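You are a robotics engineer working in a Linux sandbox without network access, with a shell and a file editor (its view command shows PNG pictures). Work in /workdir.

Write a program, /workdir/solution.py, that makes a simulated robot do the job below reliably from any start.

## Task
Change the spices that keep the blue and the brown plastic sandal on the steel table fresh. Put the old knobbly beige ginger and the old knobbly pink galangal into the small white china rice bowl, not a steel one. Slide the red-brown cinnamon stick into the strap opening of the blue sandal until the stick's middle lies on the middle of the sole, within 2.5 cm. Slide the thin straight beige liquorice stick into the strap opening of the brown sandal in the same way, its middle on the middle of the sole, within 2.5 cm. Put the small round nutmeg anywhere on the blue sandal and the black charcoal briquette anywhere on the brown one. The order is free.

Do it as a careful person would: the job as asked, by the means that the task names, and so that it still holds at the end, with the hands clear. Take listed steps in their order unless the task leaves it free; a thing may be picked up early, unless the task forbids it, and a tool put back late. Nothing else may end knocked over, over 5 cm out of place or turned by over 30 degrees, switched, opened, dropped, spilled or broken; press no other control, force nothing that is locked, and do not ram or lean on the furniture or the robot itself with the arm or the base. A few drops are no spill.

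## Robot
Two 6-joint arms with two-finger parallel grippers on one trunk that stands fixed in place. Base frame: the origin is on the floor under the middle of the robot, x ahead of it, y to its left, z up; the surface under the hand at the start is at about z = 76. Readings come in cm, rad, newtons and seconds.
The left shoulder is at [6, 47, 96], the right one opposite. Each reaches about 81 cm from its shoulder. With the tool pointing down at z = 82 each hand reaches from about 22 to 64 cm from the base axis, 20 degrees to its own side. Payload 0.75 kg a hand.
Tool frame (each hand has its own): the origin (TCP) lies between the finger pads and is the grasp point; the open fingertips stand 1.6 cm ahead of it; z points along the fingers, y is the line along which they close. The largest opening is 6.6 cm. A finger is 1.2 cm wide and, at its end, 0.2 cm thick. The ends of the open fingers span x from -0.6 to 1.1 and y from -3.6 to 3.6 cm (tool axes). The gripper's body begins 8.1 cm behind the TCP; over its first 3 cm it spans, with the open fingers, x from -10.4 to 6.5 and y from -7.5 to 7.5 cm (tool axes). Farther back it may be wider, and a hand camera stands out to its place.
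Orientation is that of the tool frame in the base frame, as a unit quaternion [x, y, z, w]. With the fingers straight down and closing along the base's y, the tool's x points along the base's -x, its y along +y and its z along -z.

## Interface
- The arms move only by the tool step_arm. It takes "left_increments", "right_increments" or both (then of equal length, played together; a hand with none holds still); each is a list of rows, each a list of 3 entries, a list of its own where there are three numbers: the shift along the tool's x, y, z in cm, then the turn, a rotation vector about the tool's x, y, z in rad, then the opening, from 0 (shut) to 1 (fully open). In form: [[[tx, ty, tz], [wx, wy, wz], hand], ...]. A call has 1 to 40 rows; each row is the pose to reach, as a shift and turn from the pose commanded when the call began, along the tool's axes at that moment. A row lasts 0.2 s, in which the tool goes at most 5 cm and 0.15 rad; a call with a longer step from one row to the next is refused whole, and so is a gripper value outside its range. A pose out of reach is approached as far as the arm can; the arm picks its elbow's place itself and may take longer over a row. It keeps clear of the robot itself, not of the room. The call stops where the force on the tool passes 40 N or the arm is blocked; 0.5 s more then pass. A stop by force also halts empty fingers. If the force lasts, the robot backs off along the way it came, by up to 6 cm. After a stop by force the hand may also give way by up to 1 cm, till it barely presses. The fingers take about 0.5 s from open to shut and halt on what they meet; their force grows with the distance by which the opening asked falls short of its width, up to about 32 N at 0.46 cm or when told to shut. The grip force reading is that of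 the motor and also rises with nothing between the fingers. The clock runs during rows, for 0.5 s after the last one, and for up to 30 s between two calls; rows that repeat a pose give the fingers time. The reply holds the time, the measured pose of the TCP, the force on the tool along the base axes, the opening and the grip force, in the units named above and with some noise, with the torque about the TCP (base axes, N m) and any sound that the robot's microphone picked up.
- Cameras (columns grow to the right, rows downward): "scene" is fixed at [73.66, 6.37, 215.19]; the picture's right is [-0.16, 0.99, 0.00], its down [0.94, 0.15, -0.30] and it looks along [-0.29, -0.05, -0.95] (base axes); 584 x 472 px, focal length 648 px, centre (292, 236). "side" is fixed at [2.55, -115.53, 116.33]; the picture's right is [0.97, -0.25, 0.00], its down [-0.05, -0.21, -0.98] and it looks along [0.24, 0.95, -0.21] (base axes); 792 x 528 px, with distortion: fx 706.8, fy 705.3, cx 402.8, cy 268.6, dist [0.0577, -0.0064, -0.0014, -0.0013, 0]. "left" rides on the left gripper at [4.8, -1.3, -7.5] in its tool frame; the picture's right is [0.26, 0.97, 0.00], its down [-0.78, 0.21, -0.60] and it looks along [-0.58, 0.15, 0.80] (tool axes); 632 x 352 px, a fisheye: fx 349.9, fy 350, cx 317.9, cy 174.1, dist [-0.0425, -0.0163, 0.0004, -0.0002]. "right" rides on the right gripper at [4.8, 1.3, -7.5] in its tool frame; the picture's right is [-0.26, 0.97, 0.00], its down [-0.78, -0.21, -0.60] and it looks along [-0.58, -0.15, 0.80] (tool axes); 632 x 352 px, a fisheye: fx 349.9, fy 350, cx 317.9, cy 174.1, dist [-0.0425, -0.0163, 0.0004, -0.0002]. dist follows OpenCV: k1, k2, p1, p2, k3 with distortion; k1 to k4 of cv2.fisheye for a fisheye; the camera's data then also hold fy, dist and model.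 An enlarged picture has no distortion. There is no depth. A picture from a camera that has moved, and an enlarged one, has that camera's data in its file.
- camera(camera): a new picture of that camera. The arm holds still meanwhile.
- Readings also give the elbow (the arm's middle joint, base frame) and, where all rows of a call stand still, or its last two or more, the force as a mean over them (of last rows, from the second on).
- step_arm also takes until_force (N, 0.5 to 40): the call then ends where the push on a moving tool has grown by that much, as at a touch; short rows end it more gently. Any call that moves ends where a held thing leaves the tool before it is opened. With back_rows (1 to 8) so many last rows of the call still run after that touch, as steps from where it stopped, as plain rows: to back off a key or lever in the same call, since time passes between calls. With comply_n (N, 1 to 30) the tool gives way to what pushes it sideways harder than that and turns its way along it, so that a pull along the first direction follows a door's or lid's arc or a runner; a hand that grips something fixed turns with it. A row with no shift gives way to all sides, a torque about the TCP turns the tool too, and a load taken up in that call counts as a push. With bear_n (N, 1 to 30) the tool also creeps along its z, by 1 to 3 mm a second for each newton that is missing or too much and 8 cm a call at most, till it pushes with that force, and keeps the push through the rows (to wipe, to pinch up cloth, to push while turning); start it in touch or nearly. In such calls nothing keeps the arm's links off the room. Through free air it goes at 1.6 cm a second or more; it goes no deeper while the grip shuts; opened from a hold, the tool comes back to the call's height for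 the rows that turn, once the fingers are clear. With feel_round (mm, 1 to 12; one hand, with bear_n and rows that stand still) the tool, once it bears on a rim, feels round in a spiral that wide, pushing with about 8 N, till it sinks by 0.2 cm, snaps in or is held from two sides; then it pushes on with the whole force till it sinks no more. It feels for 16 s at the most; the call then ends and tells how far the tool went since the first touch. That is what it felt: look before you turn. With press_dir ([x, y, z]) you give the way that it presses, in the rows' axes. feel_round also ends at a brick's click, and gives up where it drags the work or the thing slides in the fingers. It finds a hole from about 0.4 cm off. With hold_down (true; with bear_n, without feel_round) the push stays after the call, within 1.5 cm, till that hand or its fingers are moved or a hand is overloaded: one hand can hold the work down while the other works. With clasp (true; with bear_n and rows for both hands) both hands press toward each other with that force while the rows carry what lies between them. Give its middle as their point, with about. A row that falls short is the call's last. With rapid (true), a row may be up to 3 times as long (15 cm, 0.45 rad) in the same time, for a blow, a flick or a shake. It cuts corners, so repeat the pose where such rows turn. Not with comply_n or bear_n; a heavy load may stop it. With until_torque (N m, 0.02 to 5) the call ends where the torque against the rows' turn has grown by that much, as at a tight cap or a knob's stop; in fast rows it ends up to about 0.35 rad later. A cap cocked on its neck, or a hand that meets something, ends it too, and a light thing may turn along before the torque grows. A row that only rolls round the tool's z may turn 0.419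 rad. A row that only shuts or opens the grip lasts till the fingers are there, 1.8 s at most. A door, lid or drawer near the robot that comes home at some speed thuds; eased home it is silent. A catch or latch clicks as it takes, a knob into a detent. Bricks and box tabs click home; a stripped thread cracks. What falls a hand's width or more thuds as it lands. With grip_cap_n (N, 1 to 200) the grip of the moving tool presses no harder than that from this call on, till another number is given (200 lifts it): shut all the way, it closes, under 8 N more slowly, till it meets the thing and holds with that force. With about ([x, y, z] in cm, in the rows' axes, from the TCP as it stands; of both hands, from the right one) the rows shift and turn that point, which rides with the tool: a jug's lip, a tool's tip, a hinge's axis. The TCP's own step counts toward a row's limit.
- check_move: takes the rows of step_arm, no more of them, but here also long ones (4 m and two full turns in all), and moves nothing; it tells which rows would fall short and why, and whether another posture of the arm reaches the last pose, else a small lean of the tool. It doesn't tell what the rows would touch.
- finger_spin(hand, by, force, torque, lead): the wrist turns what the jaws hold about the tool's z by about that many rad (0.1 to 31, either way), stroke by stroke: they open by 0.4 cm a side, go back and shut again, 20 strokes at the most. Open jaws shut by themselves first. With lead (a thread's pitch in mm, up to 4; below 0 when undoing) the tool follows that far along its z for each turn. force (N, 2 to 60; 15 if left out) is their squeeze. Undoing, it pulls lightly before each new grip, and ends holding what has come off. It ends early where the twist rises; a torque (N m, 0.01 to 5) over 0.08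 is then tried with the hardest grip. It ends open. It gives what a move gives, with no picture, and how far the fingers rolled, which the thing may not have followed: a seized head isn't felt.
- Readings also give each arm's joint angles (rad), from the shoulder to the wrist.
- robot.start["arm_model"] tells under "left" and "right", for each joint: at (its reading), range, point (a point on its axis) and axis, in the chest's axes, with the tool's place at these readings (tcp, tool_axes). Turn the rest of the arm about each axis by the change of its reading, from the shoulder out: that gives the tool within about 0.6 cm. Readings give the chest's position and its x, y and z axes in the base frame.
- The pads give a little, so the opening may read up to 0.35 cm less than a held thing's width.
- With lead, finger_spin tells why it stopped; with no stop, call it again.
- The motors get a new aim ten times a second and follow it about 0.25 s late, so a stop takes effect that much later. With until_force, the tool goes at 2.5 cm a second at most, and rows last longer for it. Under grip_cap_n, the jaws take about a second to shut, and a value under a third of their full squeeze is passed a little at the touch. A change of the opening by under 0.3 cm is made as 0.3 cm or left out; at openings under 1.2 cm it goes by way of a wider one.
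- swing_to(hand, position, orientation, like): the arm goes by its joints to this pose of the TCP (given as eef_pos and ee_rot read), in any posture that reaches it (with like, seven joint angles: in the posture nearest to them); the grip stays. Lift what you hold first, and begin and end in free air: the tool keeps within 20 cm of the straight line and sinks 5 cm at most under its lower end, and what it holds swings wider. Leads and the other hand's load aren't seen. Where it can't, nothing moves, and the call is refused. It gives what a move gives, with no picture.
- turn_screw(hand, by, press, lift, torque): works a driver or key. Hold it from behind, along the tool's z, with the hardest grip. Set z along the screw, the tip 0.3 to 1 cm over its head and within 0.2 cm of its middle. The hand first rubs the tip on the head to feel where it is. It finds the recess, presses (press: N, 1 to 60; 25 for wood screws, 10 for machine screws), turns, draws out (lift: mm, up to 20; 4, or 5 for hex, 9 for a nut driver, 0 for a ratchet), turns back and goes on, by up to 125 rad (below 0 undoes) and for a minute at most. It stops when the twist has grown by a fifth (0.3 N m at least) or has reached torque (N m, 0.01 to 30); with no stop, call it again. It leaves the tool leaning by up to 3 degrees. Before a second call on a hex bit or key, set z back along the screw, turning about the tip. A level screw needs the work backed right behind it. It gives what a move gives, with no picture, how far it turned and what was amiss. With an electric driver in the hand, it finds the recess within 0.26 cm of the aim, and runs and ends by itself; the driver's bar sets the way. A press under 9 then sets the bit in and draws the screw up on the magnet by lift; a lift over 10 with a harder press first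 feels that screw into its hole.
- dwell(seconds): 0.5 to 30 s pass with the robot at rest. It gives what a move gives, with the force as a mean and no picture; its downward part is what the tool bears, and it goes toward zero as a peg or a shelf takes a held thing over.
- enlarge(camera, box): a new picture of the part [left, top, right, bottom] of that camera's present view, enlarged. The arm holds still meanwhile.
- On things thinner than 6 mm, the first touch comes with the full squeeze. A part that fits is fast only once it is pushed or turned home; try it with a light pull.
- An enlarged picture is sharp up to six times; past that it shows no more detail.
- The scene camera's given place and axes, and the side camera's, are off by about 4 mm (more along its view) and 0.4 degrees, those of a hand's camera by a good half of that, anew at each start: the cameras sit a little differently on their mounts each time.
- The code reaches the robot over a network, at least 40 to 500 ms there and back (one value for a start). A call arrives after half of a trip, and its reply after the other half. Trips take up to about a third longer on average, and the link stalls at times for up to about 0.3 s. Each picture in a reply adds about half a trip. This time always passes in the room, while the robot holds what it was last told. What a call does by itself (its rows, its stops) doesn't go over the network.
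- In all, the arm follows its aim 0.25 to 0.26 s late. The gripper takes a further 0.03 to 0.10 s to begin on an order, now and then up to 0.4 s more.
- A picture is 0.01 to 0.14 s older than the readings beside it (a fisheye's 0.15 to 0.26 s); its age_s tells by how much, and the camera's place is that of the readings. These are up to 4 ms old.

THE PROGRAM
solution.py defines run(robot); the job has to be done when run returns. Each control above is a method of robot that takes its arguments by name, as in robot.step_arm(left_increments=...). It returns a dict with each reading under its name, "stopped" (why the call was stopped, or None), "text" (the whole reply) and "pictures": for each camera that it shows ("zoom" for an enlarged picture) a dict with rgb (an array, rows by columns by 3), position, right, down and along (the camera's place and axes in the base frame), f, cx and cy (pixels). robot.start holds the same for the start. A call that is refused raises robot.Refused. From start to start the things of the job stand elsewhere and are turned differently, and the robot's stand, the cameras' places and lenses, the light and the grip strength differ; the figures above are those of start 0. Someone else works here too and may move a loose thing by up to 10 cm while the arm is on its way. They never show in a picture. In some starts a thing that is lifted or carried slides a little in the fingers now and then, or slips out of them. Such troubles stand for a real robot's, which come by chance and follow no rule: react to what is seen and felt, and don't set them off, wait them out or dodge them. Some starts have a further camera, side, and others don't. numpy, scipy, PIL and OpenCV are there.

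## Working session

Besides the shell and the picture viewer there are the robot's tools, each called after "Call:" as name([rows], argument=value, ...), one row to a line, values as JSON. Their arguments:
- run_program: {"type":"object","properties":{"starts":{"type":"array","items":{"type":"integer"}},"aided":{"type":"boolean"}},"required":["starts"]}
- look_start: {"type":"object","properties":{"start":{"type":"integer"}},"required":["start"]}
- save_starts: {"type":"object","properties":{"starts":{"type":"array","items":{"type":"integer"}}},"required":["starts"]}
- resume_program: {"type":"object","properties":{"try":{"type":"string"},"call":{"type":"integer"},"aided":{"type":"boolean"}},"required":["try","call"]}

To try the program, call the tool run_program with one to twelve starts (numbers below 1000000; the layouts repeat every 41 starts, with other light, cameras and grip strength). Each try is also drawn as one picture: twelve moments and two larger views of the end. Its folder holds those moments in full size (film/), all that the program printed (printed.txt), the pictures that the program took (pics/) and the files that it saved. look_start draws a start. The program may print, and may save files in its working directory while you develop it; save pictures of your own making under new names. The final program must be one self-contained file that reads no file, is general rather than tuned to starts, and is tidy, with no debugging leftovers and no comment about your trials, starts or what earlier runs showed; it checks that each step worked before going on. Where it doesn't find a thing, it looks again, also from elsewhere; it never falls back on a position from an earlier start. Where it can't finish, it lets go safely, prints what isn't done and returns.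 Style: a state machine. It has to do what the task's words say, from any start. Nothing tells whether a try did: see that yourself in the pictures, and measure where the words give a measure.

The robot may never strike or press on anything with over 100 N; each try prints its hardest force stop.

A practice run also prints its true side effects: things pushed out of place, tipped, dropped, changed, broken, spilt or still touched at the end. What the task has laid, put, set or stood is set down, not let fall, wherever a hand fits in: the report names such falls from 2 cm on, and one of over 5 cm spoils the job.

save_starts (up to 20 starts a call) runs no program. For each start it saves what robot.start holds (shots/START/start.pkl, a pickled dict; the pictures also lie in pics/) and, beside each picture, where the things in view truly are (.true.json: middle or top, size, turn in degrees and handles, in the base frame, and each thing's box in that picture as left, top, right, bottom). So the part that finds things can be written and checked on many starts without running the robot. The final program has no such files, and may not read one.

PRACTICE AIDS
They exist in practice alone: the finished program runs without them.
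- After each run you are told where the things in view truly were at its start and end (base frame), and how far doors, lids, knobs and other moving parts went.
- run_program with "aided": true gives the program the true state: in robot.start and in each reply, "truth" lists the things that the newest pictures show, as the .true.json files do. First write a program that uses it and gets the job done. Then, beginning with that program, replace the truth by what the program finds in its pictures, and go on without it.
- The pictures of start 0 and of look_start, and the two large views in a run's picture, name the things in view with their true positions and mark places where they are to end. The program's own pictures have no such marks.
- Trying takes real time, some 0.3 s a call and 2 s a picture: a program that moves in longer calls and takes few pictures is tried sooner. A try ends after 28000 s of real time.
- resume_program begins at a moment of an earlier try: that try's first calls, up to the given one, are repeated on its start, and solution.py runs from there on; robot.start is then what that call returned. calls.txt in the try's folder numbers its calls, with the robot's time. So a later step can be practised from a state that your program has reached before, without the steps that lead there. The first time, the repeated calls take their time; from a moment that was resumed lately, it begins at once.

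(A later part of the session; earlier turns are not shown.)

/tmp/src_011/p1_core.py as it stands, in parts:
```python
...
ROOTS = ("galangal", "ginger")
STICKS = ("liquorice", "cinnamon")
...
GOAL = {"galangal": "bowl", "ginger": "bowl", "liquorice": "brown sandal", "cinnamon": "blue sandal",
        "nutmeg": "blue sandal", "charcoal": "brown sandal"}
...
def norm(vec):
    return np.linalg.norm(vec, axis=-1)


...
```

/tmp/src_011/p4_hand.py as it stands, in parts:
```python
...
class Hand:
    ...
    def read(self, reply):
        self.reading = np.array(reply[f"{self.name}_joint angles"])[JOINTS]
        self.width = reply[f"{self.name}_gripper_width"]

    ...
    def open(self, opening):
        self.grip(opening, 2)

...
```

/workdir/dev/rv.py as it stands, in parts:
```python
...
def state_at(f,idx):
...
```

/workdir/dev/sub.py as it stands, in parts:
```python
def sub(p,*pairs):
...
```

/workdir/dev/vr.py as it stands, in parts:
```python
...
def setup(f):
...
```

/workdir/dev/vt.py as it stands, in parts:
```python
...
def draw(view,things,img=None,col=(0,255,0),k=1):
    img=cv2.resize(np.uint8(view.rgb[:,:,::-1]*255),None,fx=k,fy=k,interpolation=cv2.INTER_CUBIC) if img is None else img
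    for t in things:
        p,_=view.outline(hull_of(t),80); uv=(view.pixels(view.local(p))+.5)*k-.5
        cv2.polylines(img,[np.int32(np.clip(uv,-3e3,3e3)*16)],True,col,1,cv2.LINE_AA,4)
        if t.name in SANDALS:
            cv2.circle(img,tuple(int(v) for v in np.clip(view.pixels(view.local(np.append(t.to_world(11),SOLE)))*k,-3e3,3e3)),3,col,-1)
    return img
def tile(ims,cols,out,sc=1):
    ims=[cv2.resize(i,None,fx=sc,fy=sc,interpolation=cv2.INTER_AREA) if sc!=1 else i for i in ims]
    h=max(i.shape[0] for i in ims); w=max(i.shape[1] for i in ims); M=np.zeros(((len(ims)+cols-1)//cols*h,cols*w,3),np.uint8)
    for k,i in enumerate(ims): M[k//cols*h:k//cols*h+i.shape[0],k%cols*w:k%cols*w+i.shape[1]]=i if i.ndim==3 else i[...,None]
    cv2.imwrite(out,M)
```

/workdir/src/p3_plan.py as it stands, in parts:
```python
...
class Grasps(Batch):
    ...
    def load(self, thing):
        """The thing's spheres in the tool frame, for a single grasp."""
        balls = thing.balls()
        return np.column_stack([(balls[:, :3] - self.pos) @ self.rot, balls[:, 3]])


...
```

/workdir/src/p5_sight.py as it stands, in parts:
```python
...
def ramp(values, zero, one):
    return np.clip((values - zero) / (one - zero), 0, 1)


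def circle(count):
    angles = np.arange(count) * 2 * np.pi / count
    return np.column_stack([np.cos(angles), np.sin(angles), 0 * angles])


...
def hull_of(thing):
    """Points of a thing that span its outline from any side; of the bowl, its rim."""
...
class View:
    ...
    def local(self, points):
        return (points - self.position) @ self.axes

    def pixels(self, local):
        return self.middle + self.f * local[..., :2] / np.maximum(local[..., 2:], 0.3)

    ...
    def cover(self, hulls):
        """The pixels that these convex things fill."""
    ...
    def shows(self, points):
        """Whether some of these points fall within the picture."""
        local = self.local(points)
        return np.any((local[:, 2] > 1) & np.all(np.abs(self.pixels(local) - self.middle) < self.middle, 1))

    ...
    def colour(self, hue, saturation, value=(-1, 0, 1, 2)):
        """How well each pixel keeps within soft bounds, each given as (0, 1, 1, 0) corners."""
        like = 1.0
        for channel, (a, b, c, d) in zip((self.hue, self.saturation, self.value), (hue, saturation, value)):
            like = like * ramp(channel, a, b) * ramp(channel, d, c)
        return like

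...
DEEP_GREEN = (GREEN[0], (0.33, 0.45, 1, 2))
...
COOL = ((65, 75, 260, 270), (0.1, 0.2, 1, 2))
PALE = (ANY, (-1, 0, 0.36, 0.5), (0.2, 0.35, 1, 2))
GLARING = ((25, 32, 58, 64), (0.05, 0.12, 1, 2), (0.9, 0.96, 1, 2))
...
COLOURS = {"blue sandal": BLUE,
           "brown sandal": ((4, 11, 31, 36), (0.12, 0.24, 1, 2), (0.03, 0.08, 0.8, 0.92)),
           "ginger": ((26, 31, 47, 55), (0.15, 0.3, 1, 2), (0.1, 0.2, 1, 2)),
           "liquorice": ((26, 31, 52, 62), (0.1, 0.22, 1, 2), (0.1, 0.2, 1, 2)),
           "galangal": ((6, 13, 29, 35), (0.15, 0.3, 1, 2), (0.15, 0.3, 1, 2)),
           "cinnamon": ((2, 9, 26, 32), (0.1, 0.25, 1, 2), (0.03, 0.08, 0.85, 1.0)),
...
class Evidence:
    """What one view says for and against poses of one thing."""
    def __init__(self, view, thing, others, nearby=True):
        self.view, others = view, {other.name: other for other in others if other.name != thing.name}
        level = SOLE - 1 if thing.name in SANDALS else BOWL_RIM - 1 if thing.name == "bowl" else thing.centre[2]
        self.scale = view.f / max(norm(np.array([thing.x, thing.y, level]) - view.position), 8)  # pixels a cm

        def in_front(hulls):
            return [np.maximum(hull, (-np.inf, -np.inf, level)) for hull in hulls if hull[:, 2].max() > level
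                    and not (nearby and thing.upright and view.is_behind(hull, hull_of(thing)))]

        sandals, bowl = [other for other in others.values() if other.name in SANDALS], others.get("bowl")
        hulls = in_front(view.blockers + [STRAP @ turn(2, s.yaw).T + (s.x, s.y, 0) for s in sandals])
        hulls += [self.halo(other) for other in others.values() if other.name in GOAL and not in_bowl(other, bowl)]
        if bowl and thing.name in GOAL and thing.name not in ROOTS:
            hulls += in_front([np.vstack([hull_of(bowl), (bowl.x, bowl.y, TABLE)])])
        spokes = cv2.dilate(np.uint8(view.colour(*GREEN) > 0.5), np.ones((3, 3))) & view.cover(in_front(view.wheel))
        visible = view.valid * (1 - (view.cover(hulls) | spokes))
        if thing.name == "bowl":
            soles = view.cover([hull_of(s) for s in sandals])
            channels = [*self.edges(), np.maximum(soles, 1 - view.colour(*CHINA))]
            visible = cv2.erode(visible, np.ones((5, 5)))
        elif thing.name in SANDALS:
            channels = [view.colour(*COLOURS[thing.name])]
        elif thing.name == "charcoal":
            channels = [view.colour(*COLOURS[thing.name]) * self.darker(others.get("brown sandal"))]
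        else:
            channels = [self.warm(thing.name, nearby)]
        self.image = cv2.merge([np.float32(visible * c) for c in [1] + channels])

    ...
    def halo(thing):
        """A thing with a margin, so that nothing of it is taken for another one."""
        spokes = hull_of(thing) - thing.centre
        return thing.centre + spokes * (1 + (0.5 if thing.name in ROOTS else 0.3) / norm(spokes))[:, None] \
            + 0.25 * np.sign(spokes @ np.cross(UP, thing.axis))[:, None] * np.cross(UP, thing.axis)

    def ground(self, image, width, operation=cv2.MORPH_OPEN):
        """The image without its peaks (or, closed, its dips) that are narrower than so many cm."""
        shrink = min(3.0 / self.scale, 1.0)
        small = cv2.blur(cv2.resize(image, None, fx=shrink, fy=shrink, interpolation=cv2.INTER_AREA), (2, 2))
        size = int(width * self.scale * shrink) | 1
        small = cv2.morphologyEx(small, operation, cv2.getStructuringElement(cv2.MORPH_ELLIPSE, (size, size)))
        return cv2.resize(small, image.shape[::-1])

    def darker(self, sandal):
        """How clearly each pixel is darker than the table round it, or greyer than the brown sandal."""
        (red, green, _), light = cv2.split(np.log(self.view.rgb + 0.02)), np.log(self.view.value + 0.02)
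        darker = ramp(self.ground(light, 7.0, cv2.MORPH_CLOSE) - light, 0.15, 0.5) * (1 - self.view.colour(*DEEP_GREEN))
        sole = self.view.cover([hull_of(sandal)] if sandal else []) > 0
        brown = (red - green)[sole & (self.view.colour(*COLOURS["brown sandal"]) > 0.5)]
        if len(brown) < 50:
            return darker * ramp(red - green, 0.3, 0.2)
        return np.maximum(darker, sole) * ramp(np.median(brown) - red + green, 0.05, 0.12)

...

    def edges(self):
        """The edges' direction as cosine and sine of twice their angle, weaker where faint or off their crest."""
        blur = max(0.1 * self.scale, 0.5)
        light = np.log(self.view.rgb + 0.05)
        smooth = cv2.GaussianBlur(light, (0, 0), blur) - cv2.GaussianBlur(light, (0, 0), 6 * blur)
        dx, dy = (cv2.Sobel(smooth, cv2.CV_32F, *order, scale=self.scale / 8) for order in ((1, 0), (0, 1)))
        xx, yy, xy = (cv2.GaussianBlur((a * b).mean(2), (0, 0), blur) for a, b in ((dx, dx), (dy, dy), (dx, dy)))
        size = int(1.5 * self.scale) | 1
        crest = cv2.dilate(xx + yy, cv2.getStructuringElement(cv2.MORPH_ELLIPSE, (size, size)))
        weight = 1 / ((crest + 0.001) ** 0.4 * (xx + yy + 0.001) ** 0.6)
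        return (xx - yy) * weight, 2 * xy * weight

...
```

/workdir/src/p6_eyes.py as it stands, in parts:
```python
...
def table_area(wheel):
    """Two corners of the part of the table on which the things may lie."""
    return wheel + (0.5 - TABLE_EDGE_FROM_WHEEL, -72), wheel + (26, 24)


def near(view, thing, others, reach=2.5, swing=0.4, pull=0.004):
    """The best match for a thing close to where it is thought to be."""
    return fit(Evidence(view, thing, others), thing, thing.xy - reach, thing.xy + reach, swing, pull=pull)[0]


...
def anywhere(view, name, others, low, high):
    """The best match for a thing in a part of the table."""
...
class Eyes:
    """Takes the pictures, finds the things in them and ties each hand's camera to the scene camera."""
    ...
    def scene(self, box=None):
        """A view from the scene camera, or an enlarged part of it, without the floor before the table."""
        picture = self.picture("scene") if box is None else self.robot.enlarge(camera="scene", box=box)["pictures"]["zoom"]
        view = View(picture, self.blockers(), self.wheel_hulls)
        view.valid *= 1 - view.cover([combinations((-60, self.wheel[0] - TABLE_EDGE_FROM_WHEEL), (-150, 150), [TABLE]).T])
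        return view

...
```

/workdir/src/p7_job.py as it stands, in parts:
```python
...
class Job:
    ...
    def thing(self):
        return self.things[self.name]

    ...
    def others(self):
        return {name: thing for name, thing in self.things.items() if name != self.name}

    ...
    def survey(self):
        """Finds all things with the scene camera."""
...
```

```bash
cd /workdir; cat dev/rp.py dev/data.py; cat > dev/sv.py <<'E'
"""Replays one survey of a run and shows the candidates: sv.py folder:index:name ..."""
import sys
__name__='x'
exec(open('/workdir/dev/rv.py').read())
ims=[]
for a in sys.argv[1:]:
    f,idx,n=a.split(':'); d,eyes,hands,K,T,v=state_at('/workdir/runs/'+f,int(idx)); n=[m for m in Eyes.ORDER if m.startswith(n)][0]
    found={}
    for name in filter(K.__contains__,Eyes.ORDER):
        m=near(v,K[name],{**K,**found}.values())
        ok=m.is_clear and norm(m.thing.xy-K[name].xy)<1
        print(name,'q%.2f s%.2f d%.1f'%(m.quality,m.seen,norm(m.thing.xy-K[name].xy)),ok,'truth off %.1f'%norm(T[name].xy-m.thing.xy) if name in T else '')
        if ok: found[name]=m.thing
    o=[t for k,t in found.items() if k!=n]
    c=near(v,K[n],o,swing=np.pi/2); m=anywhere(v,n,o,*table_area(eyes.wheel))
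    print('close',c.thing.xy,'q%.2f s%.2f'%(c.quality,c.seen),'any',m.thing.xy,'score %.2f q%.2f s%.2f'%(m.score,m.quality,m.seen))
    img=draw(v,[m.thing],draw(v,K.values(),col=(0,0,255),k=4),k=4); raw=draw(v,[],k=4)
    for t in (K[n],m.thing):
        u,w=np.int32(v.pixels(v.local(t.centre))*4); u=max(u,200); w=max(w,200)
        ims+=[img[w-200:w+200,u-200:u+200],raw[w-200:w+200,u-200:u+200]]
tile(ims,4,'/workdir/view/a.png',.9)
E
python dev/sv.py 014_start20:174:gal 014_start21:187:gal
```

```text
"""Replays a recorded run's pictures through Eyes."""
exec(open('/workdir/dev/vt.py').read())
class Stub:
    def __init__(s,L): s.start=L[0]; s.pic=None
    def camera(s,camera): return {'pictures':{camera:data.rgb(s.pic)}}
    def enlarge(s,camera,box):
        p=data.rgb(s.pic); k=p['rgb'].shape[1]/(box[2]-box[0])
        return {'pictures':{'zoom':dict(p,rgb=cv2.resize(p['rgb'][box[1]:box[3],box[0]:box[2]],None,fx=k,fy=k),f=p['f']*k,cx=(p['cx']-box[0])*k,cy=(p['cy']-box[1])*k)}}
def replay(folder):
    L=data.run_log(folder); rob=Stub(L); hands={n:Hand(rob,n) for n in('left','right')}; eyes=Eyes(rob,hands); T={}; take(T,L[0]['truth'])
    rob.pic=L[0]['pictures']['scene']; eyes.find_machines()
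    for d in L[1:]:
        if 'left_joint angles' in d:
            for h in hands.values(): h.read(d)
        if d.get('truth'): take(T,d['truth'])
        if d['call']=='camera':
            rob.pic=d['pictures'][d['args']['camera']]
            yield d,eyes,hands,T
RUNS=sorted(glob.glob('/workdir/runs/00[568]_start*'))
"""Pictures of recorded runs with their truth."""
import pickle,glob,os,cv2,numpy as np,json
def run_log(folder):
    L=pickle.load(open(folder+'/log.pkl','rb'))
    files=[f for f in sorted(glob.glob(folder+'/pics/*.png'),key=lambda f:int(os.path.basename(f).split('_')[0])) if not os.path.basename(f).startswith('000')]
    k=0
    for d in L:
        for c,p in d['pictures'].items():
            if d['call']=='start': p['file']=f'{folder}/pics/000_{c}.png'
            elif k<len(files): p['file']=files[k]; k+=1; assert p['file'].endswith(c+'.png'),(p['file'],c)
    return L
def rgb(p): return dict(p,rgb=np.ascontiguousarray(cv2.imread(p['file'])[:,:,::-1]))
blue sandal q1.00 s1.00 d0.0 True truth off 0.6
brown sandal q1.00 s1.00 d0.0 True truth off 0.5
bowl q0.51 s0.88 d0.5 False truth off 0.1
liquorice q0.88 s0.56 d0.0 True truth off 0.5
cinnamon q0.91 s0.54 d0.0 True truth off 0.6
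galangal q-0.03 s1.00 d0.5 False truth off 0.1
ginger q0.72 s1.00 d2.2 False truth off 0.7
charcoal q0.83 s1.00 d0.4 True truth off 0.4
nutmeg q0.82 s1.00 d0.0 True truth off 0.4
close [44.53 14.19] q-0.03 s1.00 any [48.44 -1.  ] score 0.61 q0.70 s0.87
blue sandal q0.99 s1.00 d0.1 True truth off 0.9
brown sandal q0.96 s0.71 d0.2 True truth off 0.8
bowl q0.67 s0.67 d0.1 True truth off 0.8
liquorice q0.85 s0.66 d0.1 True truth off 0.8
cinnamon q0.80 s0.55 d0.0 True truth off 0.8
galangal q0.22 s1.00 d0.4 False truth off 0.8
ginger q0.83 s0.91 d0.1 True truth off 0.4
charcoal q0.89 s1.00 d2.5 False truth off 0.6
nutmeg q0.79 s1.00 d0.0 True truth off 0.7
close [35.28 11.69] q0.22 s1.00 any [58.96 -6.15] score 0.63 q0.65 s0.98
```

View /workdir/view/a.png

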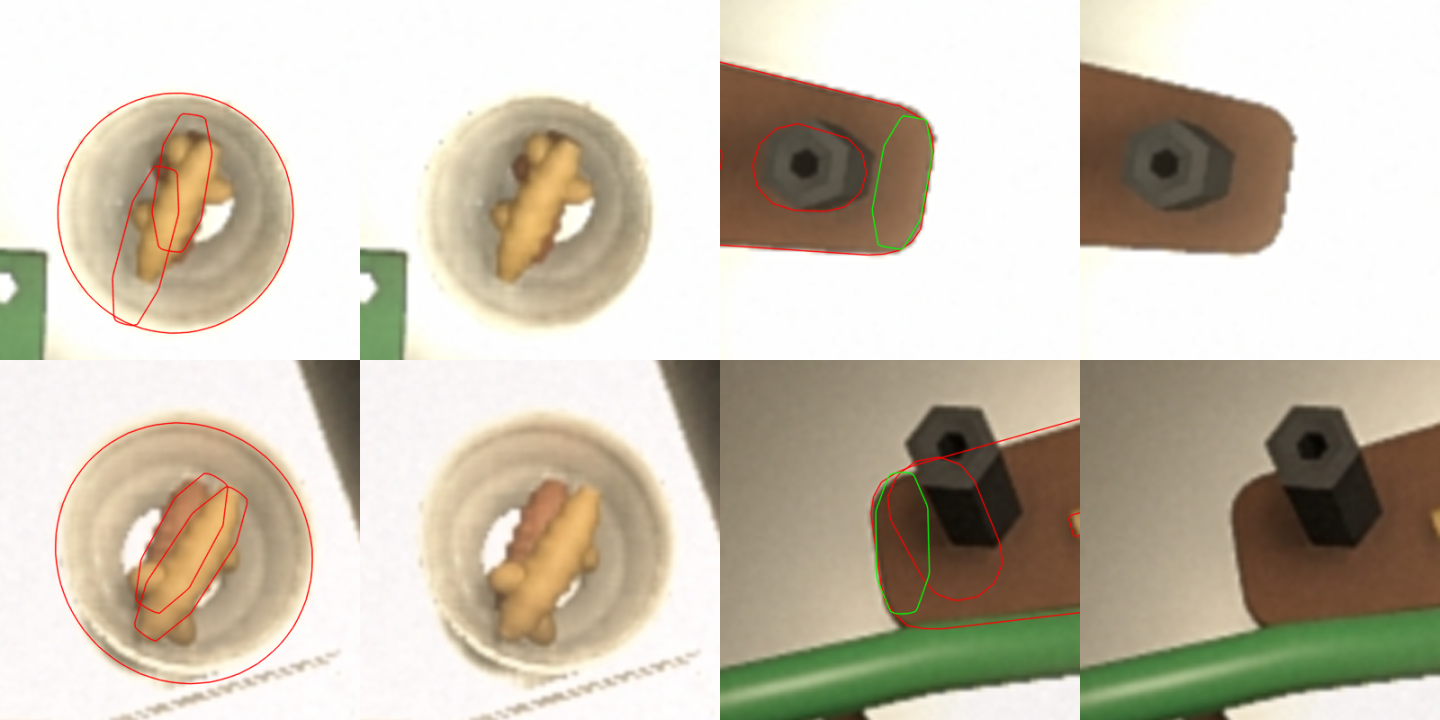

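```bash
cd /workdir; cat dev/vr.py; cat dev/sub.py; rm -rf /tmp/src_014; cp -r src /tmp/src_014
```

```text
"""Vision regression: vr.py starts | surveys folders... | goals folders..."""
exec(open('/workdir/dev/rp.py').read())
def diff(F,T,held=None):
    o=''
    for n,t in T.items():
        if n==held or t.floor<70: continue
        if n not in F: o+=' %s:none'%n[:3]; continue
        e=norm(F[n].xy-t.xy); a=abs(wrap(F[n].yaw-t.yaw,2*np.pi if n in SANDALS else np.pi)) if n in SANDALS+STICKS+ROOTS else 0
        if in_bowl(t,T['bowl']):
            if not in_bowl(F[n],F.get('bowl')): o+=' %s:notinbowl'%n[:3]
        elif e>1.5 or a>.25: o+=' %s:%.1f/%d'%(n[:3],e,np.degrees(a))
    return o
def setup(f):
    L=data.run_log(f); rob=Stub(L); hands={n:Hand(rob,n) for n in('left','right')}
    rob.start=dict(L[0],pictures={c:data.rgb(p) for c,p in L[0]['pictures'].items()}); eyes=Eyes(rob,hands)
    rob.pic=L[0]['pictures']['scene']; eyes.find_machines(); T={}; take(T,L[0]['truth'])
    for d,nx in zip(L[1:],L[2:]+[L[-1]]):
        if 'left_joint angles' in d:
            for h in hands.values(): h.read(d)
        if d.get('truth'): take(T,d['truth'])
        if d['call']=='camera':
            rob.pic=d['pictures'][d['args']['camera']]
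            if 'offsets' in d:
                for n,h in hands.items(): h.correct(nx['offsets'][n][:6],nx['offsets'][n][6:]); h.load=d.get('loads',{}).get(n)
            yield d,eyes,hands,T,{n:Thing(**t) for n,t in d.get('things',{}).items()}
mode=sys.argv[1]
if mode=='starts':
  for i in range(int(sys.argv[2]),int(sys.argv[3])):
    s,T,hub=shot(i); rob=Stub([s]); hands={n:Hand(rob,n) for n in('left','right')}; eyes=Eyes(rob,hands)
    rob.pic=dict(s['pictures']['scene'],file='/workdir/shots/%d/pics/000_scene.png'%i); eyes.find_machines()
    o=diff(eyes.survey({}),T)
    if o: print(i,o,flush=True)
if mode=='surveys':
  for f in sys.argv[2:]:
    o=''
    for d,eyes,hands,T,K in setup(f):
        if d['state']=='SURVEY' and d['args']['camera']=='scene':
            e=diff(eyes.survey(K),T)
            if e: o+=' [%d%s]'%(d['index'],e)
    print(f[5:],o,flush=True)
if mode=='goals':
  for f in sys.argv[2:]:
    o=''
    for d,eyes,hands,T,K in setup(f):
        c=d['args']['camera']
        if d['state']=='CHECK_GOAL' and c!='scene':
            v=eyes.from_hand(hands[c]); g=K[GOAL[d['name']]]; K.pop(d['name']); m=near(v,g,K.values(),1.5,.15,pull=.06)
            o+=' | %d %s q%.1f s%.1f %.1f/%d'%(d['index'],d['name'][:3],m.quality,m.seen,norm(m.thing.xy-g.xy),np.degrees(wrap(m.thing.yaw-g.yaw)))
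    print(f[5:],o,flush=True)
if mode=='aims':
  for f in sys.argv[2:]:
    o=''
    for d,eyes,hands,T,K in setup(f):
        c=d['args']['camera']
        if d['state']=='AIM' and c!='scene':
            v=eyes.from_hand(hands[c]); g=K[d['name']]; m=near(v,g,K.values(),2.0,pull=.025)
            if not m.is_clear or norm(m.thing.xy-g.xy)>.9: o+=' | %d %s q%.1f s%.1f %.1f'%(d['index'],d['name'][:3],m.quality,m.seen,norm(m.thing.xy-g.xy))
    print(f[5:],o,flush=True)
def sub(p,*pairs):
    p='/workdir/src/'+[f for f in __import__('os').listdir('/workdir/src') if f.startswith(p)][0]
    s=open(p).read()
    for a,b in pairs:
        if isinstance(a,tuple):
            assert s.count(a[0])==1,(p,s.count(a[0]),a[0]); i=s.index(a[0]); a=s[i:s.index(a[1],i)]
        assert s.count(a)==1,(p,s.count(a),a)
        s=s.replace(a,b)
    open(p,'w').write(s)
```

```bash
cd /workdir; python - <<'E'
exec(open('/workdir/dev/sub.py').read())
sub('p5',
('''        elif thing.name == "charcoal":
            channels = [view.colour(*COLOURS[thing.name]) * self.darker(others.get("brown sandal"))]
        else:
            channels = [self.warm(thing.name, nearby)]
''','''        elif thing.name == "charcoal":
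            channels = [view.colour(*COLOURS[thing.name]) * self.darker(*self.sole(others.get("brown sandal")))]
        else:
            channels = [self.warm(thing.name, nearby, *self.sole(others.get("brown sandal")))]
'''),
(('    def darker(self, sandal):','    def edges(self):'),
'''    def sole(self, sandal):
        """The pixels that the brown sandal fills, and its colour, or None where too little of it shows."""
        sole = self.view.cover([hull_of(sandal)] if sandal else []) > 0
        brown = self.view.rgb[sole & (self.view.colour(*COLOURS["brown sandal"]) > 0.5)]
        return sole, np.median(brown, 0) if len(brown) >= 50 else None

    def darker(self, sole, brown):
        """How clearly each pixel is darker than the table round it, or greyer than the brown sandal."""
        red, light = tints(self.view.rgb)[..., 0], np.log(self.view.value + 0.02)
        darker = ramp(self.ground(light, 7.0, cv2.MORPH_CLOSE) - light, 0.15, 0.5) * (1 - self.view.colour(*DEEP_GREEN))
        if brown is None:
            return darker * ramp(red, 0.3, 0.2)
        return np.maximum(darker, sole) * ramp(tints(brown)[0] - red, 0.05, 0.12)

    def warm(self, name, nearby, sole, brown):
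        """How well each pixel has a spice's colour and is warmer than what lies round it, or brighter than a brown sole.

        What covers the brown sole is painted over, so that no strip of that sole passes for a spice.
        In glare the red is cut off, and a light spice shows merely yellow."""
        view = self.view
        cool = cv2.dilate(np.uint8(view.colour(*COOL) > 0.5), np.ones((5, 5))) > 0
        steel = view.rgb[(view.colour(*PALE) > 0.9) & (view.value < 0.9) & (view.hue < 90)]
        steel = np.median(steel, 0) if len(steel) else np.full(3, 0.5, np.float32)
        here, around = tints(view.rgb), tints(np.where(cool[..., None], steel, view.rgb))
        if brown is not None:
            around[sole & (around[..., 0] < tints(brown)[0] - 0.08)] = tints(brown)
        width = 2.4 if name in STICKS else 4.5
        redder, yellower, brighter = (here[..., k] - self.ground(around[..., k], width) for k in range(3))
        on_brown = ramp(self.ground(around[..., 0], width, cv2.MORPH_CLOSE), 0.16, 0.22)
        yellow = ramp(yellower, 0.08, 0.2)
        contrast = np.max([ramp(redder, 0.03, 0.09), on_brown * ramp(brighter, 0.12, 0.3), yellow * (name == "liquorice")], 0)
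        glare = view.colour(*GLARING) * yellow * (nearby and name in ROOTS + ("liquorice",))
        return np.maximum(view.colour(*COLOURS[name]) * contrast, glare)

'''),
('''def circle(count):''','''def tints(rgb):
    """How red, how yellow and how bright colours are, on a logarithmic scale."""
    return np.log(rgb + 0.02) @ np.float32([[1, 0, 0], [-1, 1, 1], [0, -1, 0]])


def circle(count):'''))
E
python dev/sv.py 014_start20:174:gal 014_start21:187:gal | grep close
```

```text
close [44.53 14.19] q-0.03 s1.00 any [48.44 -0.25] score 0.26 q0.30 s0.90
close [35.28 11.69] q0.22 s1.00 any [35.29 11.64] score 0.22 q0.22 s1.00
```

```bash
cd /workdir; cat > dev/ph.py <<'E'
"""Best false match for each thing when it is hidden: ph.py folders..."""
import sys
args=sys.argv[1:]; sys.argv=['x','none']
exec(open('/workdir/dev/vr.py').read())
for f in args:
    o=''; k=0
    L=[1 for d in pickle.load(open(f+'/log.pkl','rb')) if d['state']=='SURVEY' and d['call']=='camera']
    for d,eyes,hands,T,K in setup(f):
        if d['state']=='SURVEY' and d['args']['camera']=='scene':
            k+=1
            if k not in (2,5,len(L)): continue
            F=eyes.survey(K); v=eyes.scene(); valid=v.valid.copy()
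            for n in GOAL:
                if n not in F: continue
                v.valid=valid*(1-cv2.dilate(v.cover([Evidence.halo(F[n]),Evidence.halo(T[n])]),np.ones((7,7))))
                m=anywhere(v,n,[t for q,t in F.items() if q!=n],*table_area(eyes.wheel))
                if m.found and m.score>.3: o+=' [%d %s %.2f q%.2f (%.0f %.0f)]'%(d['index'],n[:3],m.score,m.quality,*m.thing.xy)
    print(f[5:],o,flush=True)
E
(OMP_NUM_THREADS=1 SRC=/tmp/src_014 timeout 560 python dev/ph.py runs/01[234]_* > /tmp/ph_old.txt 2>&1 &) ; OMP_NUM_THREADS=1 timeout 560 python dev/ph.py runs/01[234]_* > /tmp/ph_new.txt 2>&1; sleep 5; echo OLD; cat /tmp/ph_old.txt; echo NEW; cat /tmp/ph_new.txt
```

```text
OLD
012_start12  [19 cha 0.30 q0.56 (60 -20)] [100 cha 0.31 q0.57 (60 -20)] [178 nut 0.51 q0.52 (61 17)] [178 cha 0.30 q0.57 (60 -20)]
012_start14  [199 gal 0.61 q0.76 (54 11)] [199 nut 0.56 q0.67 (59 9)]
012_start26  [247 gal 0.58 q0.76 (58 -4)] [247 nut 0.56 q0.67 (53 -4)]
012_start6  [205 gal 0.56 q0.74 (68 17)] [205 nut 0.50 q0.60 (70 12)]
013_start10  [18 nut 0.45 q0.50 (56 5)] [213 gal 0.52 q0.67 (52 9)]
013_start13  [229 gal 0.63 q0.75 (65 7)] [229 nut 0.56 q0.64 (63 9)]
013_start18  [216 gal 0.57 q0.81 (52 -6)] [216 nut 0.54 q0.71 (50 -5)]
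013_start19  [180 gal 0.59 q0.82 (40 5)] [180 nut 0.54 q0.72 (40 2)]
013_start7  [18 gal 0.55 q0.78 (39 4)] [93 nut 0.51 q0.51 (39 2)] [175 gal 0.59 q0.68 (40 4)] [175 nut 0.49 q0.55 (40 7)]
013_start8  [97 gal 0.39 q0.53 (52 -10)] [97 nut 0.51 q0.51 (50 -10)] [178 gal 0.55 q0.68 (42 -10)] [178 cin 0.47 q0.65 (46 -4)]
014_start16  [18 nut 0.50 q0.54 (48 2)] [237 gal 0.62 q0.77 (56 -4)] [237 nut 0.53 q0.65 (54 -5)]
014_start20  [96 gal 0.37 q0.53 (60 1)] [272 gal 0.50 q0.69 (50 4)]
014_start21  [19 gal 0.42 q0.62 (59 -6)] [19 nut 0.40 q0.59 (60 -3)] [19 cha 0.35 q0.56 (44 5)] [104 cha 0.36 q0.56 (44 5)] [187 gal 0.48 q0.52 (50 -8)] [187 cha 0.47 q0.63 (47 6)]
014_start22  [171 gal 0.42 q0.62 (43 16)] [171 nut 0.48 q0.56 (44 17)]
014_start23  [18 gal 0.51 q0.74 (41 3)] [18 nut 0.43 q0.53 (44 3)] [93 gal 0.58 q0.73 (49 3)] [93 nut 0.49 q0.54 (47 3)] [193 gal 0.53 q0.60 (42 -2)] [193 nut 0.52 q0.55 (44 -3)]
014_start24  [19 gal 0.33 q0.58 (42 17)] [19 gin 0.66 q0.66 (34 -2)] [99 gin 0.66 q0.66 (34 -2)] [184 gin 0.67 q0.67 (34 -2)] [184 nut 0.48 q0.51 (42 14)]
NEW
012_start12  [19 cha 0.30 q0.56 (60 -20)] [100 cha 0.31 q0.57 (60 -20)] [178 cha 0.30 q0.57 (60 -20)]
012_start14  [18 nut 0.59 q0.60 (55 8)] [199 gal 0.61 q0.76 (54 11)] [199 cin 0.51 q0.59 (58 9)] [199 nut 0.52 q0.59 (54 13)]
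012_start26 
012_start6  [19 gal 0.55 q0.55 (48 12)] [19 cin 0.36 q0.54 (50 16)] [93 gal 0.56 q0.56 (47 13)] [93 cin 0.30 q0.54 (51 17)] [205 cin 0.39 q0.65 (50 17)]
013_start10  [213 nut 0.30 q0.60 (56 5)]
013_start13 
013_start18  [20 gal 0.42 q0.63 (50 -3)] [20 nut 0.47 q0.52 (50 -1)] [216 gal 0.38 q0.54 (52 -5)] [216 nut 0.48 q0.70 (50 -5)]
013_start19  [18 gal 0.47 q0.66 (40 5)] [18 nut 0.60 q0.60 (40 7)] [180 gal 0.50 q0.65 (40 5)] [180 nut 0.56 q0.59 (40 7)]
013_start7  [18 gal 0.57 q0.81 (40 4)] [18 nut 0.63 q0.65 (39 2)] [93 nut 0.64 q0.64 (40 2)] [175 gal 0.55 q0.64 (40 5)] [175 nut 0.55 q0.57 (40 7)]
013_start8  [18 liq 0.43 q0.50 (52 -11)] [97 liq 0.43 q0.51 (53 -11)] [178 liq 0.40 q0.55 (54 -11)]
014_start16  [237 gal 0.49 q0.64 (50 1)]
014_start20 
014_start21  [19 cha 0.35 q0.56 (44 5)] [104 cha 0.36 q0.56 (44 5)] [187 cha 0.47 q0.63 (47 6)]
014_start22  [171 nut 0.43 q0.70 (40 17)]
014_start23 
014_start24  [19 gin 0.66 q0.66 (34 -2)] [99 gin 0.66 q0.66 (34 -2)] [184 gin 0.67 q0.67 (34 -2)]
```

```bash
cd /workdir; cat > dev/pv.py <<'E'
"""Shows false matches: pv.py folder:index:name ..."""
import sys
__name__='x'
exec(open('/workdir/dev/rv.py').read())
ims=[]
for a in sys.argv[1:]:
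    f,idx,n=a.split(':'); d,eyes,hands,K,T,v=state_at('/workdir/runs/'+f,int(idx)); n=[m for m in Eyes.ORDER if m.startswith(n)][0]
    F=eyes.survey(K); v.valid=v.valid*(1-cv2.dilate(v.cover([Evidence.halo(F[n]),Evidence.halo(T[n])]),np.ones((7,7))))
    o=[t for q,t in F.items() if q!=n]; m=anywhere(v,n,o,*table_area(eyes.wheel))
    E=Evidence(v,m.thing,o,False).image; ev=cv2.resize(np.uint8(np.clip(np.dstack([E[...,0]*100,E[...,1]*255,E[...,1]*255]),0,255)),None,fx=4,fy=4)
    img=draw(v,[m.thing],draw(v,[F['brown sandal']],col=(0,0,255),k=4),k=4)
    u,w=np.maximum(np.int32(v.pixels(v.local(m.thing.centre))*4),160)
    c=img[w-160:w+160,u-160:u+160].copy(); cv2.putText(c,a+' %.2f'%m.score,(3,15),0,.5,(255,0,0),2)
    ims+=[c,ev[w-160:w+160,u-160:u+160]]
tile(ims,4,'/workdir/view/a.png',1)
E
python dev/pv.py 012_start14:199:gal 012_start6:19:gal 013_start7:18:gal 013_start19:18:nut 014_start24:19:gin 014_start16:237:gal 013_start8:18:liq 014_start21:187:cha
```

```text
(no output)
```

View /workdir/view/a.png

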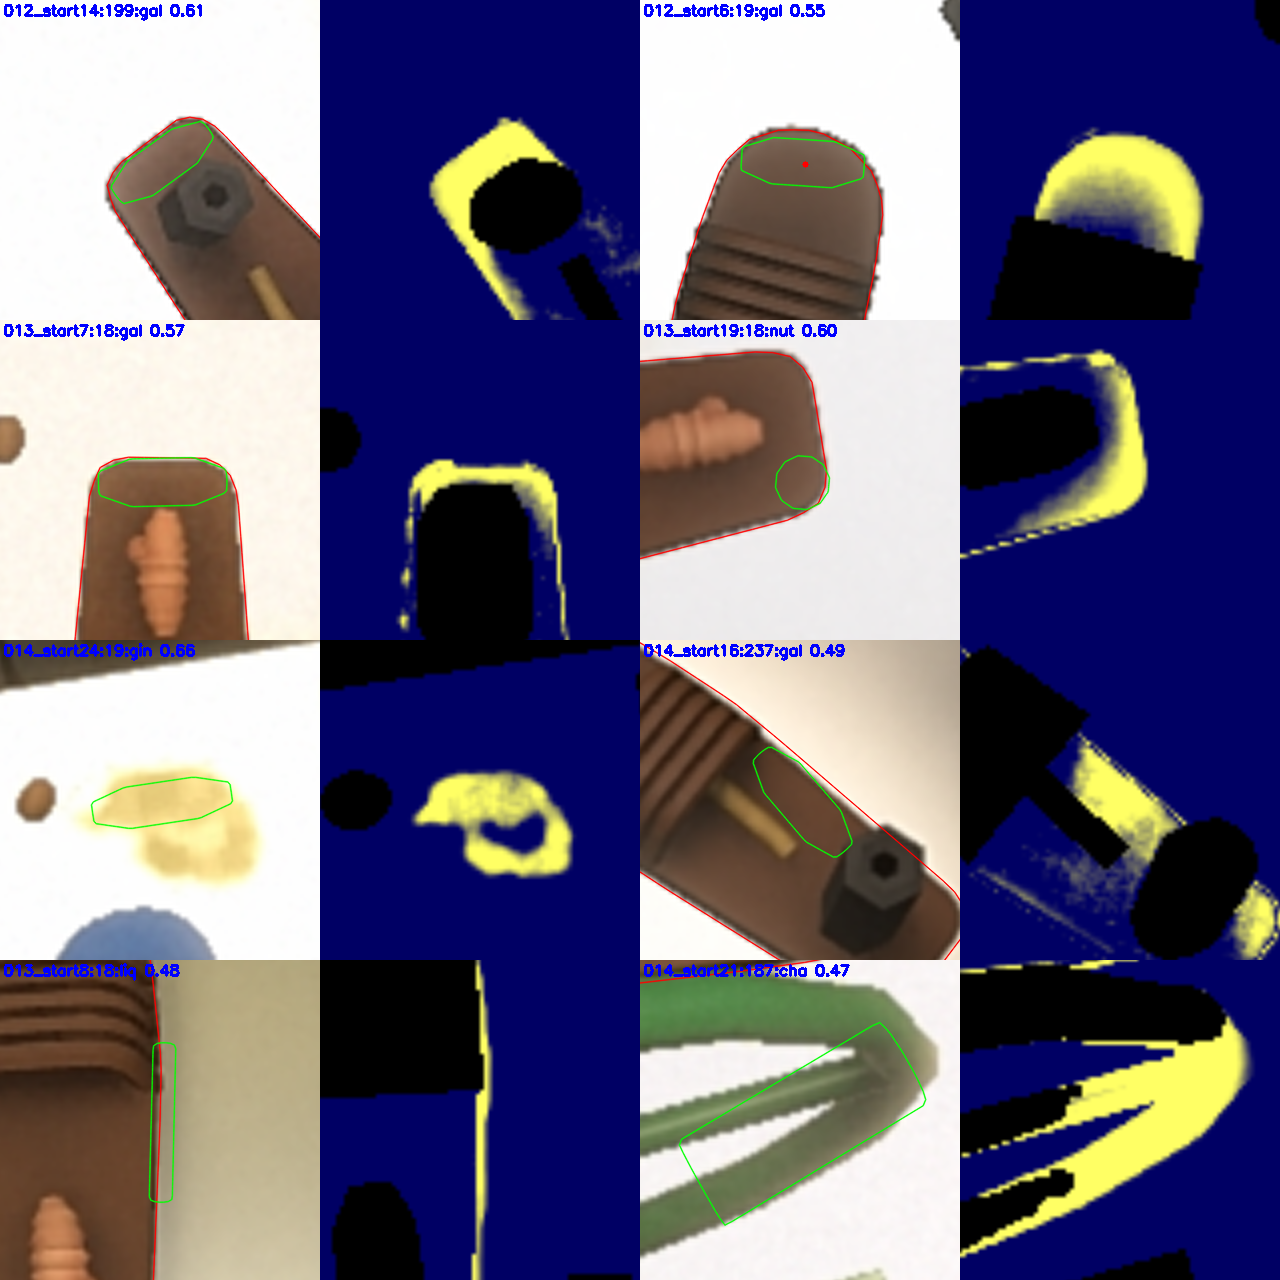

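```bash
cd /workdir; python - <<'E'
exec(open('/workdir/dev/sub.py').read())
sub('p5',
(('def tints(rgb):','def circle(count):'),'''def tints(rgb):
    """How red, how yellow and how vivid colours are, on a logarithmic scale."""
    red, green, blue = np.moveaxis(rgb + 0.02, -1, 0)
    return np.log(np.stack([red / green, green / blue, np.maximum(red - blue, 0) + 0.04], -1))


'''),
(('        """How well each pixel has a spice\'s colour','        glare = view.colour'),
'''        """How well each pixel has a spice's colour and is warmer than what lies round it, or more vivid than a brown sole.

        What covers the brown sole is painted over, so that no strip of that sole passes for a spice.
        In glare the red is cut off, and a light spice shows merely yellow."""
        view = self.view
        cool = cv2.dilate(np.uint8(view.colour(*COOL) > 0.5), np.ones((5, 5))) > 0
        steel = view.rgb[(view.colour(*PALE) > 0.9) & (view.value < 0.9) & (view.hue < 90)]
        steel = np.median(steel, 0) if len(steel) else np.full(3, 0.5, np.float32)
        here, around = tints(view.rgb), tints(np.where(cool[..., None], steel, view.rgb))
        least = np.full(here.shape, -np.inf, np.float32)
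        if brown is not None:
            around[sole & (around[..., 0] < tints(brown)[0] - 0.08)] = tints(brown)
            least[sole] = tints(brown) + (0.05, 0.05, -0.3)
        width = 2.4 if name in STICKS else 4.5
        redder, yellower, vivid = (here[..., k] - np.maximum(self.ground(around[..., k], width), least[..., k])
                                   for k in range(3))
        on_brown = ramp(self.ground(around[..., 0], width, cv2.MORPH_CLOSE), 0.16, 0.22)
        yellow = ramp(yellower, 0.08, 0.2)
        contrast = np.max([ramp(redder, 0.03, 0.09), on_brown * ramp(vivid, 0.12, 0.3), yellow * (name == "liquorice")], 0)
'''))
E
cat > /tmp/cmp.sh <<'E'
#!/bin/bash
# cmp.sh oldsrc mode args...
cd /workdir; old=$1; shift
(OMP_NUM_THREADS=1 SRC=$old python dev/vr.py "$@" > /tmp/c_old.txt 2>&1) & OMP_NUM_THREADS=1 python dev/vr.py "$@" > /tmp/c_new.txt 2>&1; wait
echo OLD; grep -v '^[0-9_a-z]* *$' /tmp/c_old.txt; echo NEW; grep -v '^[0-9_a-z]* *$' /tmp/c_new.txt
E
chmod +x /tmp/cmp.sh; cp /tmp/cmp.sh dev/cmp.sh
(OMP_NUM_THREADS=1 timeout 560 python dev/ph.py runs/01[01]_* > /tmp/ph_a.txt 2>&1 &) ; OMP_NUM_THREADS=1 timeout 560 python dev/ph.py runs/01[234]_* > /tmp/ph_new.txt 2>&1; sleep 1; cat /tmp/ph_a.txt /tmp/ph_new.txt | grep '\['; time dev/cmp.sh /tmp/src_014 aims runs/01[0-4]_*
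```

```text
010_start4  [18 cha 0.38 q0.89 (44 28)] [277 cha 0.38 q0.89 (44 28)]
011_start16  [18 gal 0.37 q0.53 (56 -4)] [18 nut 0.51 q0.52 (58 -4)]
011_start17  [19 gal 0.48 q0.78 (59 -12)] [19 nut 0.58 q0.60 (59 -14)]
012_start12  [19 cha 0.30 q0.56 (60 -20)] [100 nut 0.31 q0.77 (27 11)] [100 cha 0.31 q0.57 (60 -20)] [178 nut 0.62 q0.67 (71 18)] [178 cha 0.30 q0.57 (60 -20)]
012_start26  [247 nut 0.64 q0.65 (60 -4)]
012_start6  [205 nut 0.52 q0.60 (70 17)]
014_start16  [18 gal 0.37 q0.52 (56 -4)] [18 nut 0.52 q0.52 (58 -4)]
014_start21  [19 cha 0.35 q0.56 (44 5)] [104 cha 0.36 q0.56 (44 5)] [187 gal 0.47 q0.64 (57 -3)] [187 nut 0.49 q0.56 (59 -4)] [187 cha 0.47 q0.63 (47 6)]
014_start23  [193 gal 0.63 q0.64 (39 0)] [193 nut 0.52 q0.52 (39 -2)]
014_start24  [19 gin 0.66 q0.66 (34 -2)] [99 gin 0.66 q0.66 (34 -2)] [184 gal 0.52 q0.59 (45 14)] [184 gin 0.67 q0.67 (34 -2)] [184 nut 0.63 q0.63 (46 14)]
OLD
010_start0  | 238 cha q0.6 s0.4 0.8 | 245 cha q0.7 s0.4 1.0 | 251 cha q0.6 s0.5 0.4 | 257 cha q0.5 s0.4 0.7 | 264 cha q0.6 s0.4 0.9 | 271 cha q0.6 s0.4 0.8
010_start4  | 260 gal q0.5 s0.6 0.5
011_start16  | 45 gal q0.5 s1.0 1.0 | 111 gin q0.6 s1.0 0.2
011_start3  | 199 cha q0.6 s0.4 1.5
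011_start5  | 24 gal q0.9 s0.5 1.3
013_start19  | 159 cha q0.6 s0.8 0.6
014_start16  | 45 gal q0.6 s1.0 1.0
014_start20  | 177 gal q-0.0 s0.0 0.9 | 185 gal q0.7 s0.7 1.0 | 199 gal q-0.0 s0.0 1.0 | 224 gal q0.5 s0.8 1.4 | 261 gal q0.6 s0.8 1.4
014_start21  | 166 cha q0.6 s0.5 0.7
014_start22  | 144 cha q0.5 s0.6 0.7 | 150 cha q0.5 s0.6 0.4
014_start23  | 144 cha q0.4 s1.0 0.7 | 151 cha q0.6 s0.4 2.0 | 166 cha q0.7 s0.5 1.0
014_start24  | 162 cha q0.6 s1.0 0.9
NEW
010_start0  | 66 gin q0.9 s0.7 1.0 | 238 cha q0.6 s0.4 0.8 | 245 cha q0.7 s0.4 1.0 | 251 cha q0.6 s0.5 0.4 | 257 cha q0.5 s0.4 0.7 | 264 cha q0.6 s0.4 0.9 | 271 cha q0.6 s0.4 0.8
010_start4  | 215 gal q-0.1 s0.6 0.5 | 230 gal q-0.1 s0.8 0.6 | 244 gal q-0.1 s0.6 0.3 | 260 gal q0.4 s0.6 0.5 | 267 gal q0.1 s0.8 1.1
011_start16  | 45 gal q0.5 s1.0 1.0 | 111 gin q0.6 s1.0 0.2
011_start3  | 199 cha q0.6 s0.4 1.5
011_start5  | 24 gal q0.9 s0.4 1.5
013_start19  | 159 cha q0.6 s0.8 0.6
014_start16  | 45 gal q0.6 s1.0 1.0
014_start20  | 177 gal q0.0 s0.0 0.8 | 185 gal q0.3 s0.7 0.9 | 199 gal q-0.1 s0.0 1.0 | 208 gal q0.1 s1.0 0.3 | 224 gal q0.3 s0.8 1.7 | 245 gal q0.3 s0.6 0.4 | 261 gal q0.2 s0.8 1.1
014_start21  | 166 cha q0.6 s0.5 0.7
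014_start22  | 144 cha q0.5 s0.6 0.7 | 150 cha q0.5 s0.6 0.4
014_start23  | 144 cha q0.4 s1.0 0.7 | 151 cha q0.6 s0.4 2.0 | 166 cha q0.7 s0.5 1.0
014_start24  | 162 cha q0.6 s1.0 0.9
real	0m20.602s
user	0m37.832s
sys	0m1.433s
```

```bash
cd /workdir; python dev/pv.py 014_start23:193:gal 014_start24:184:nut 012_start26:247:nut 011_start17:19:gal 012_start12:178:nut 014_start21:187:gal 011_start16:18:nut 010_start4:18:cha
```

```text
(no output)
```

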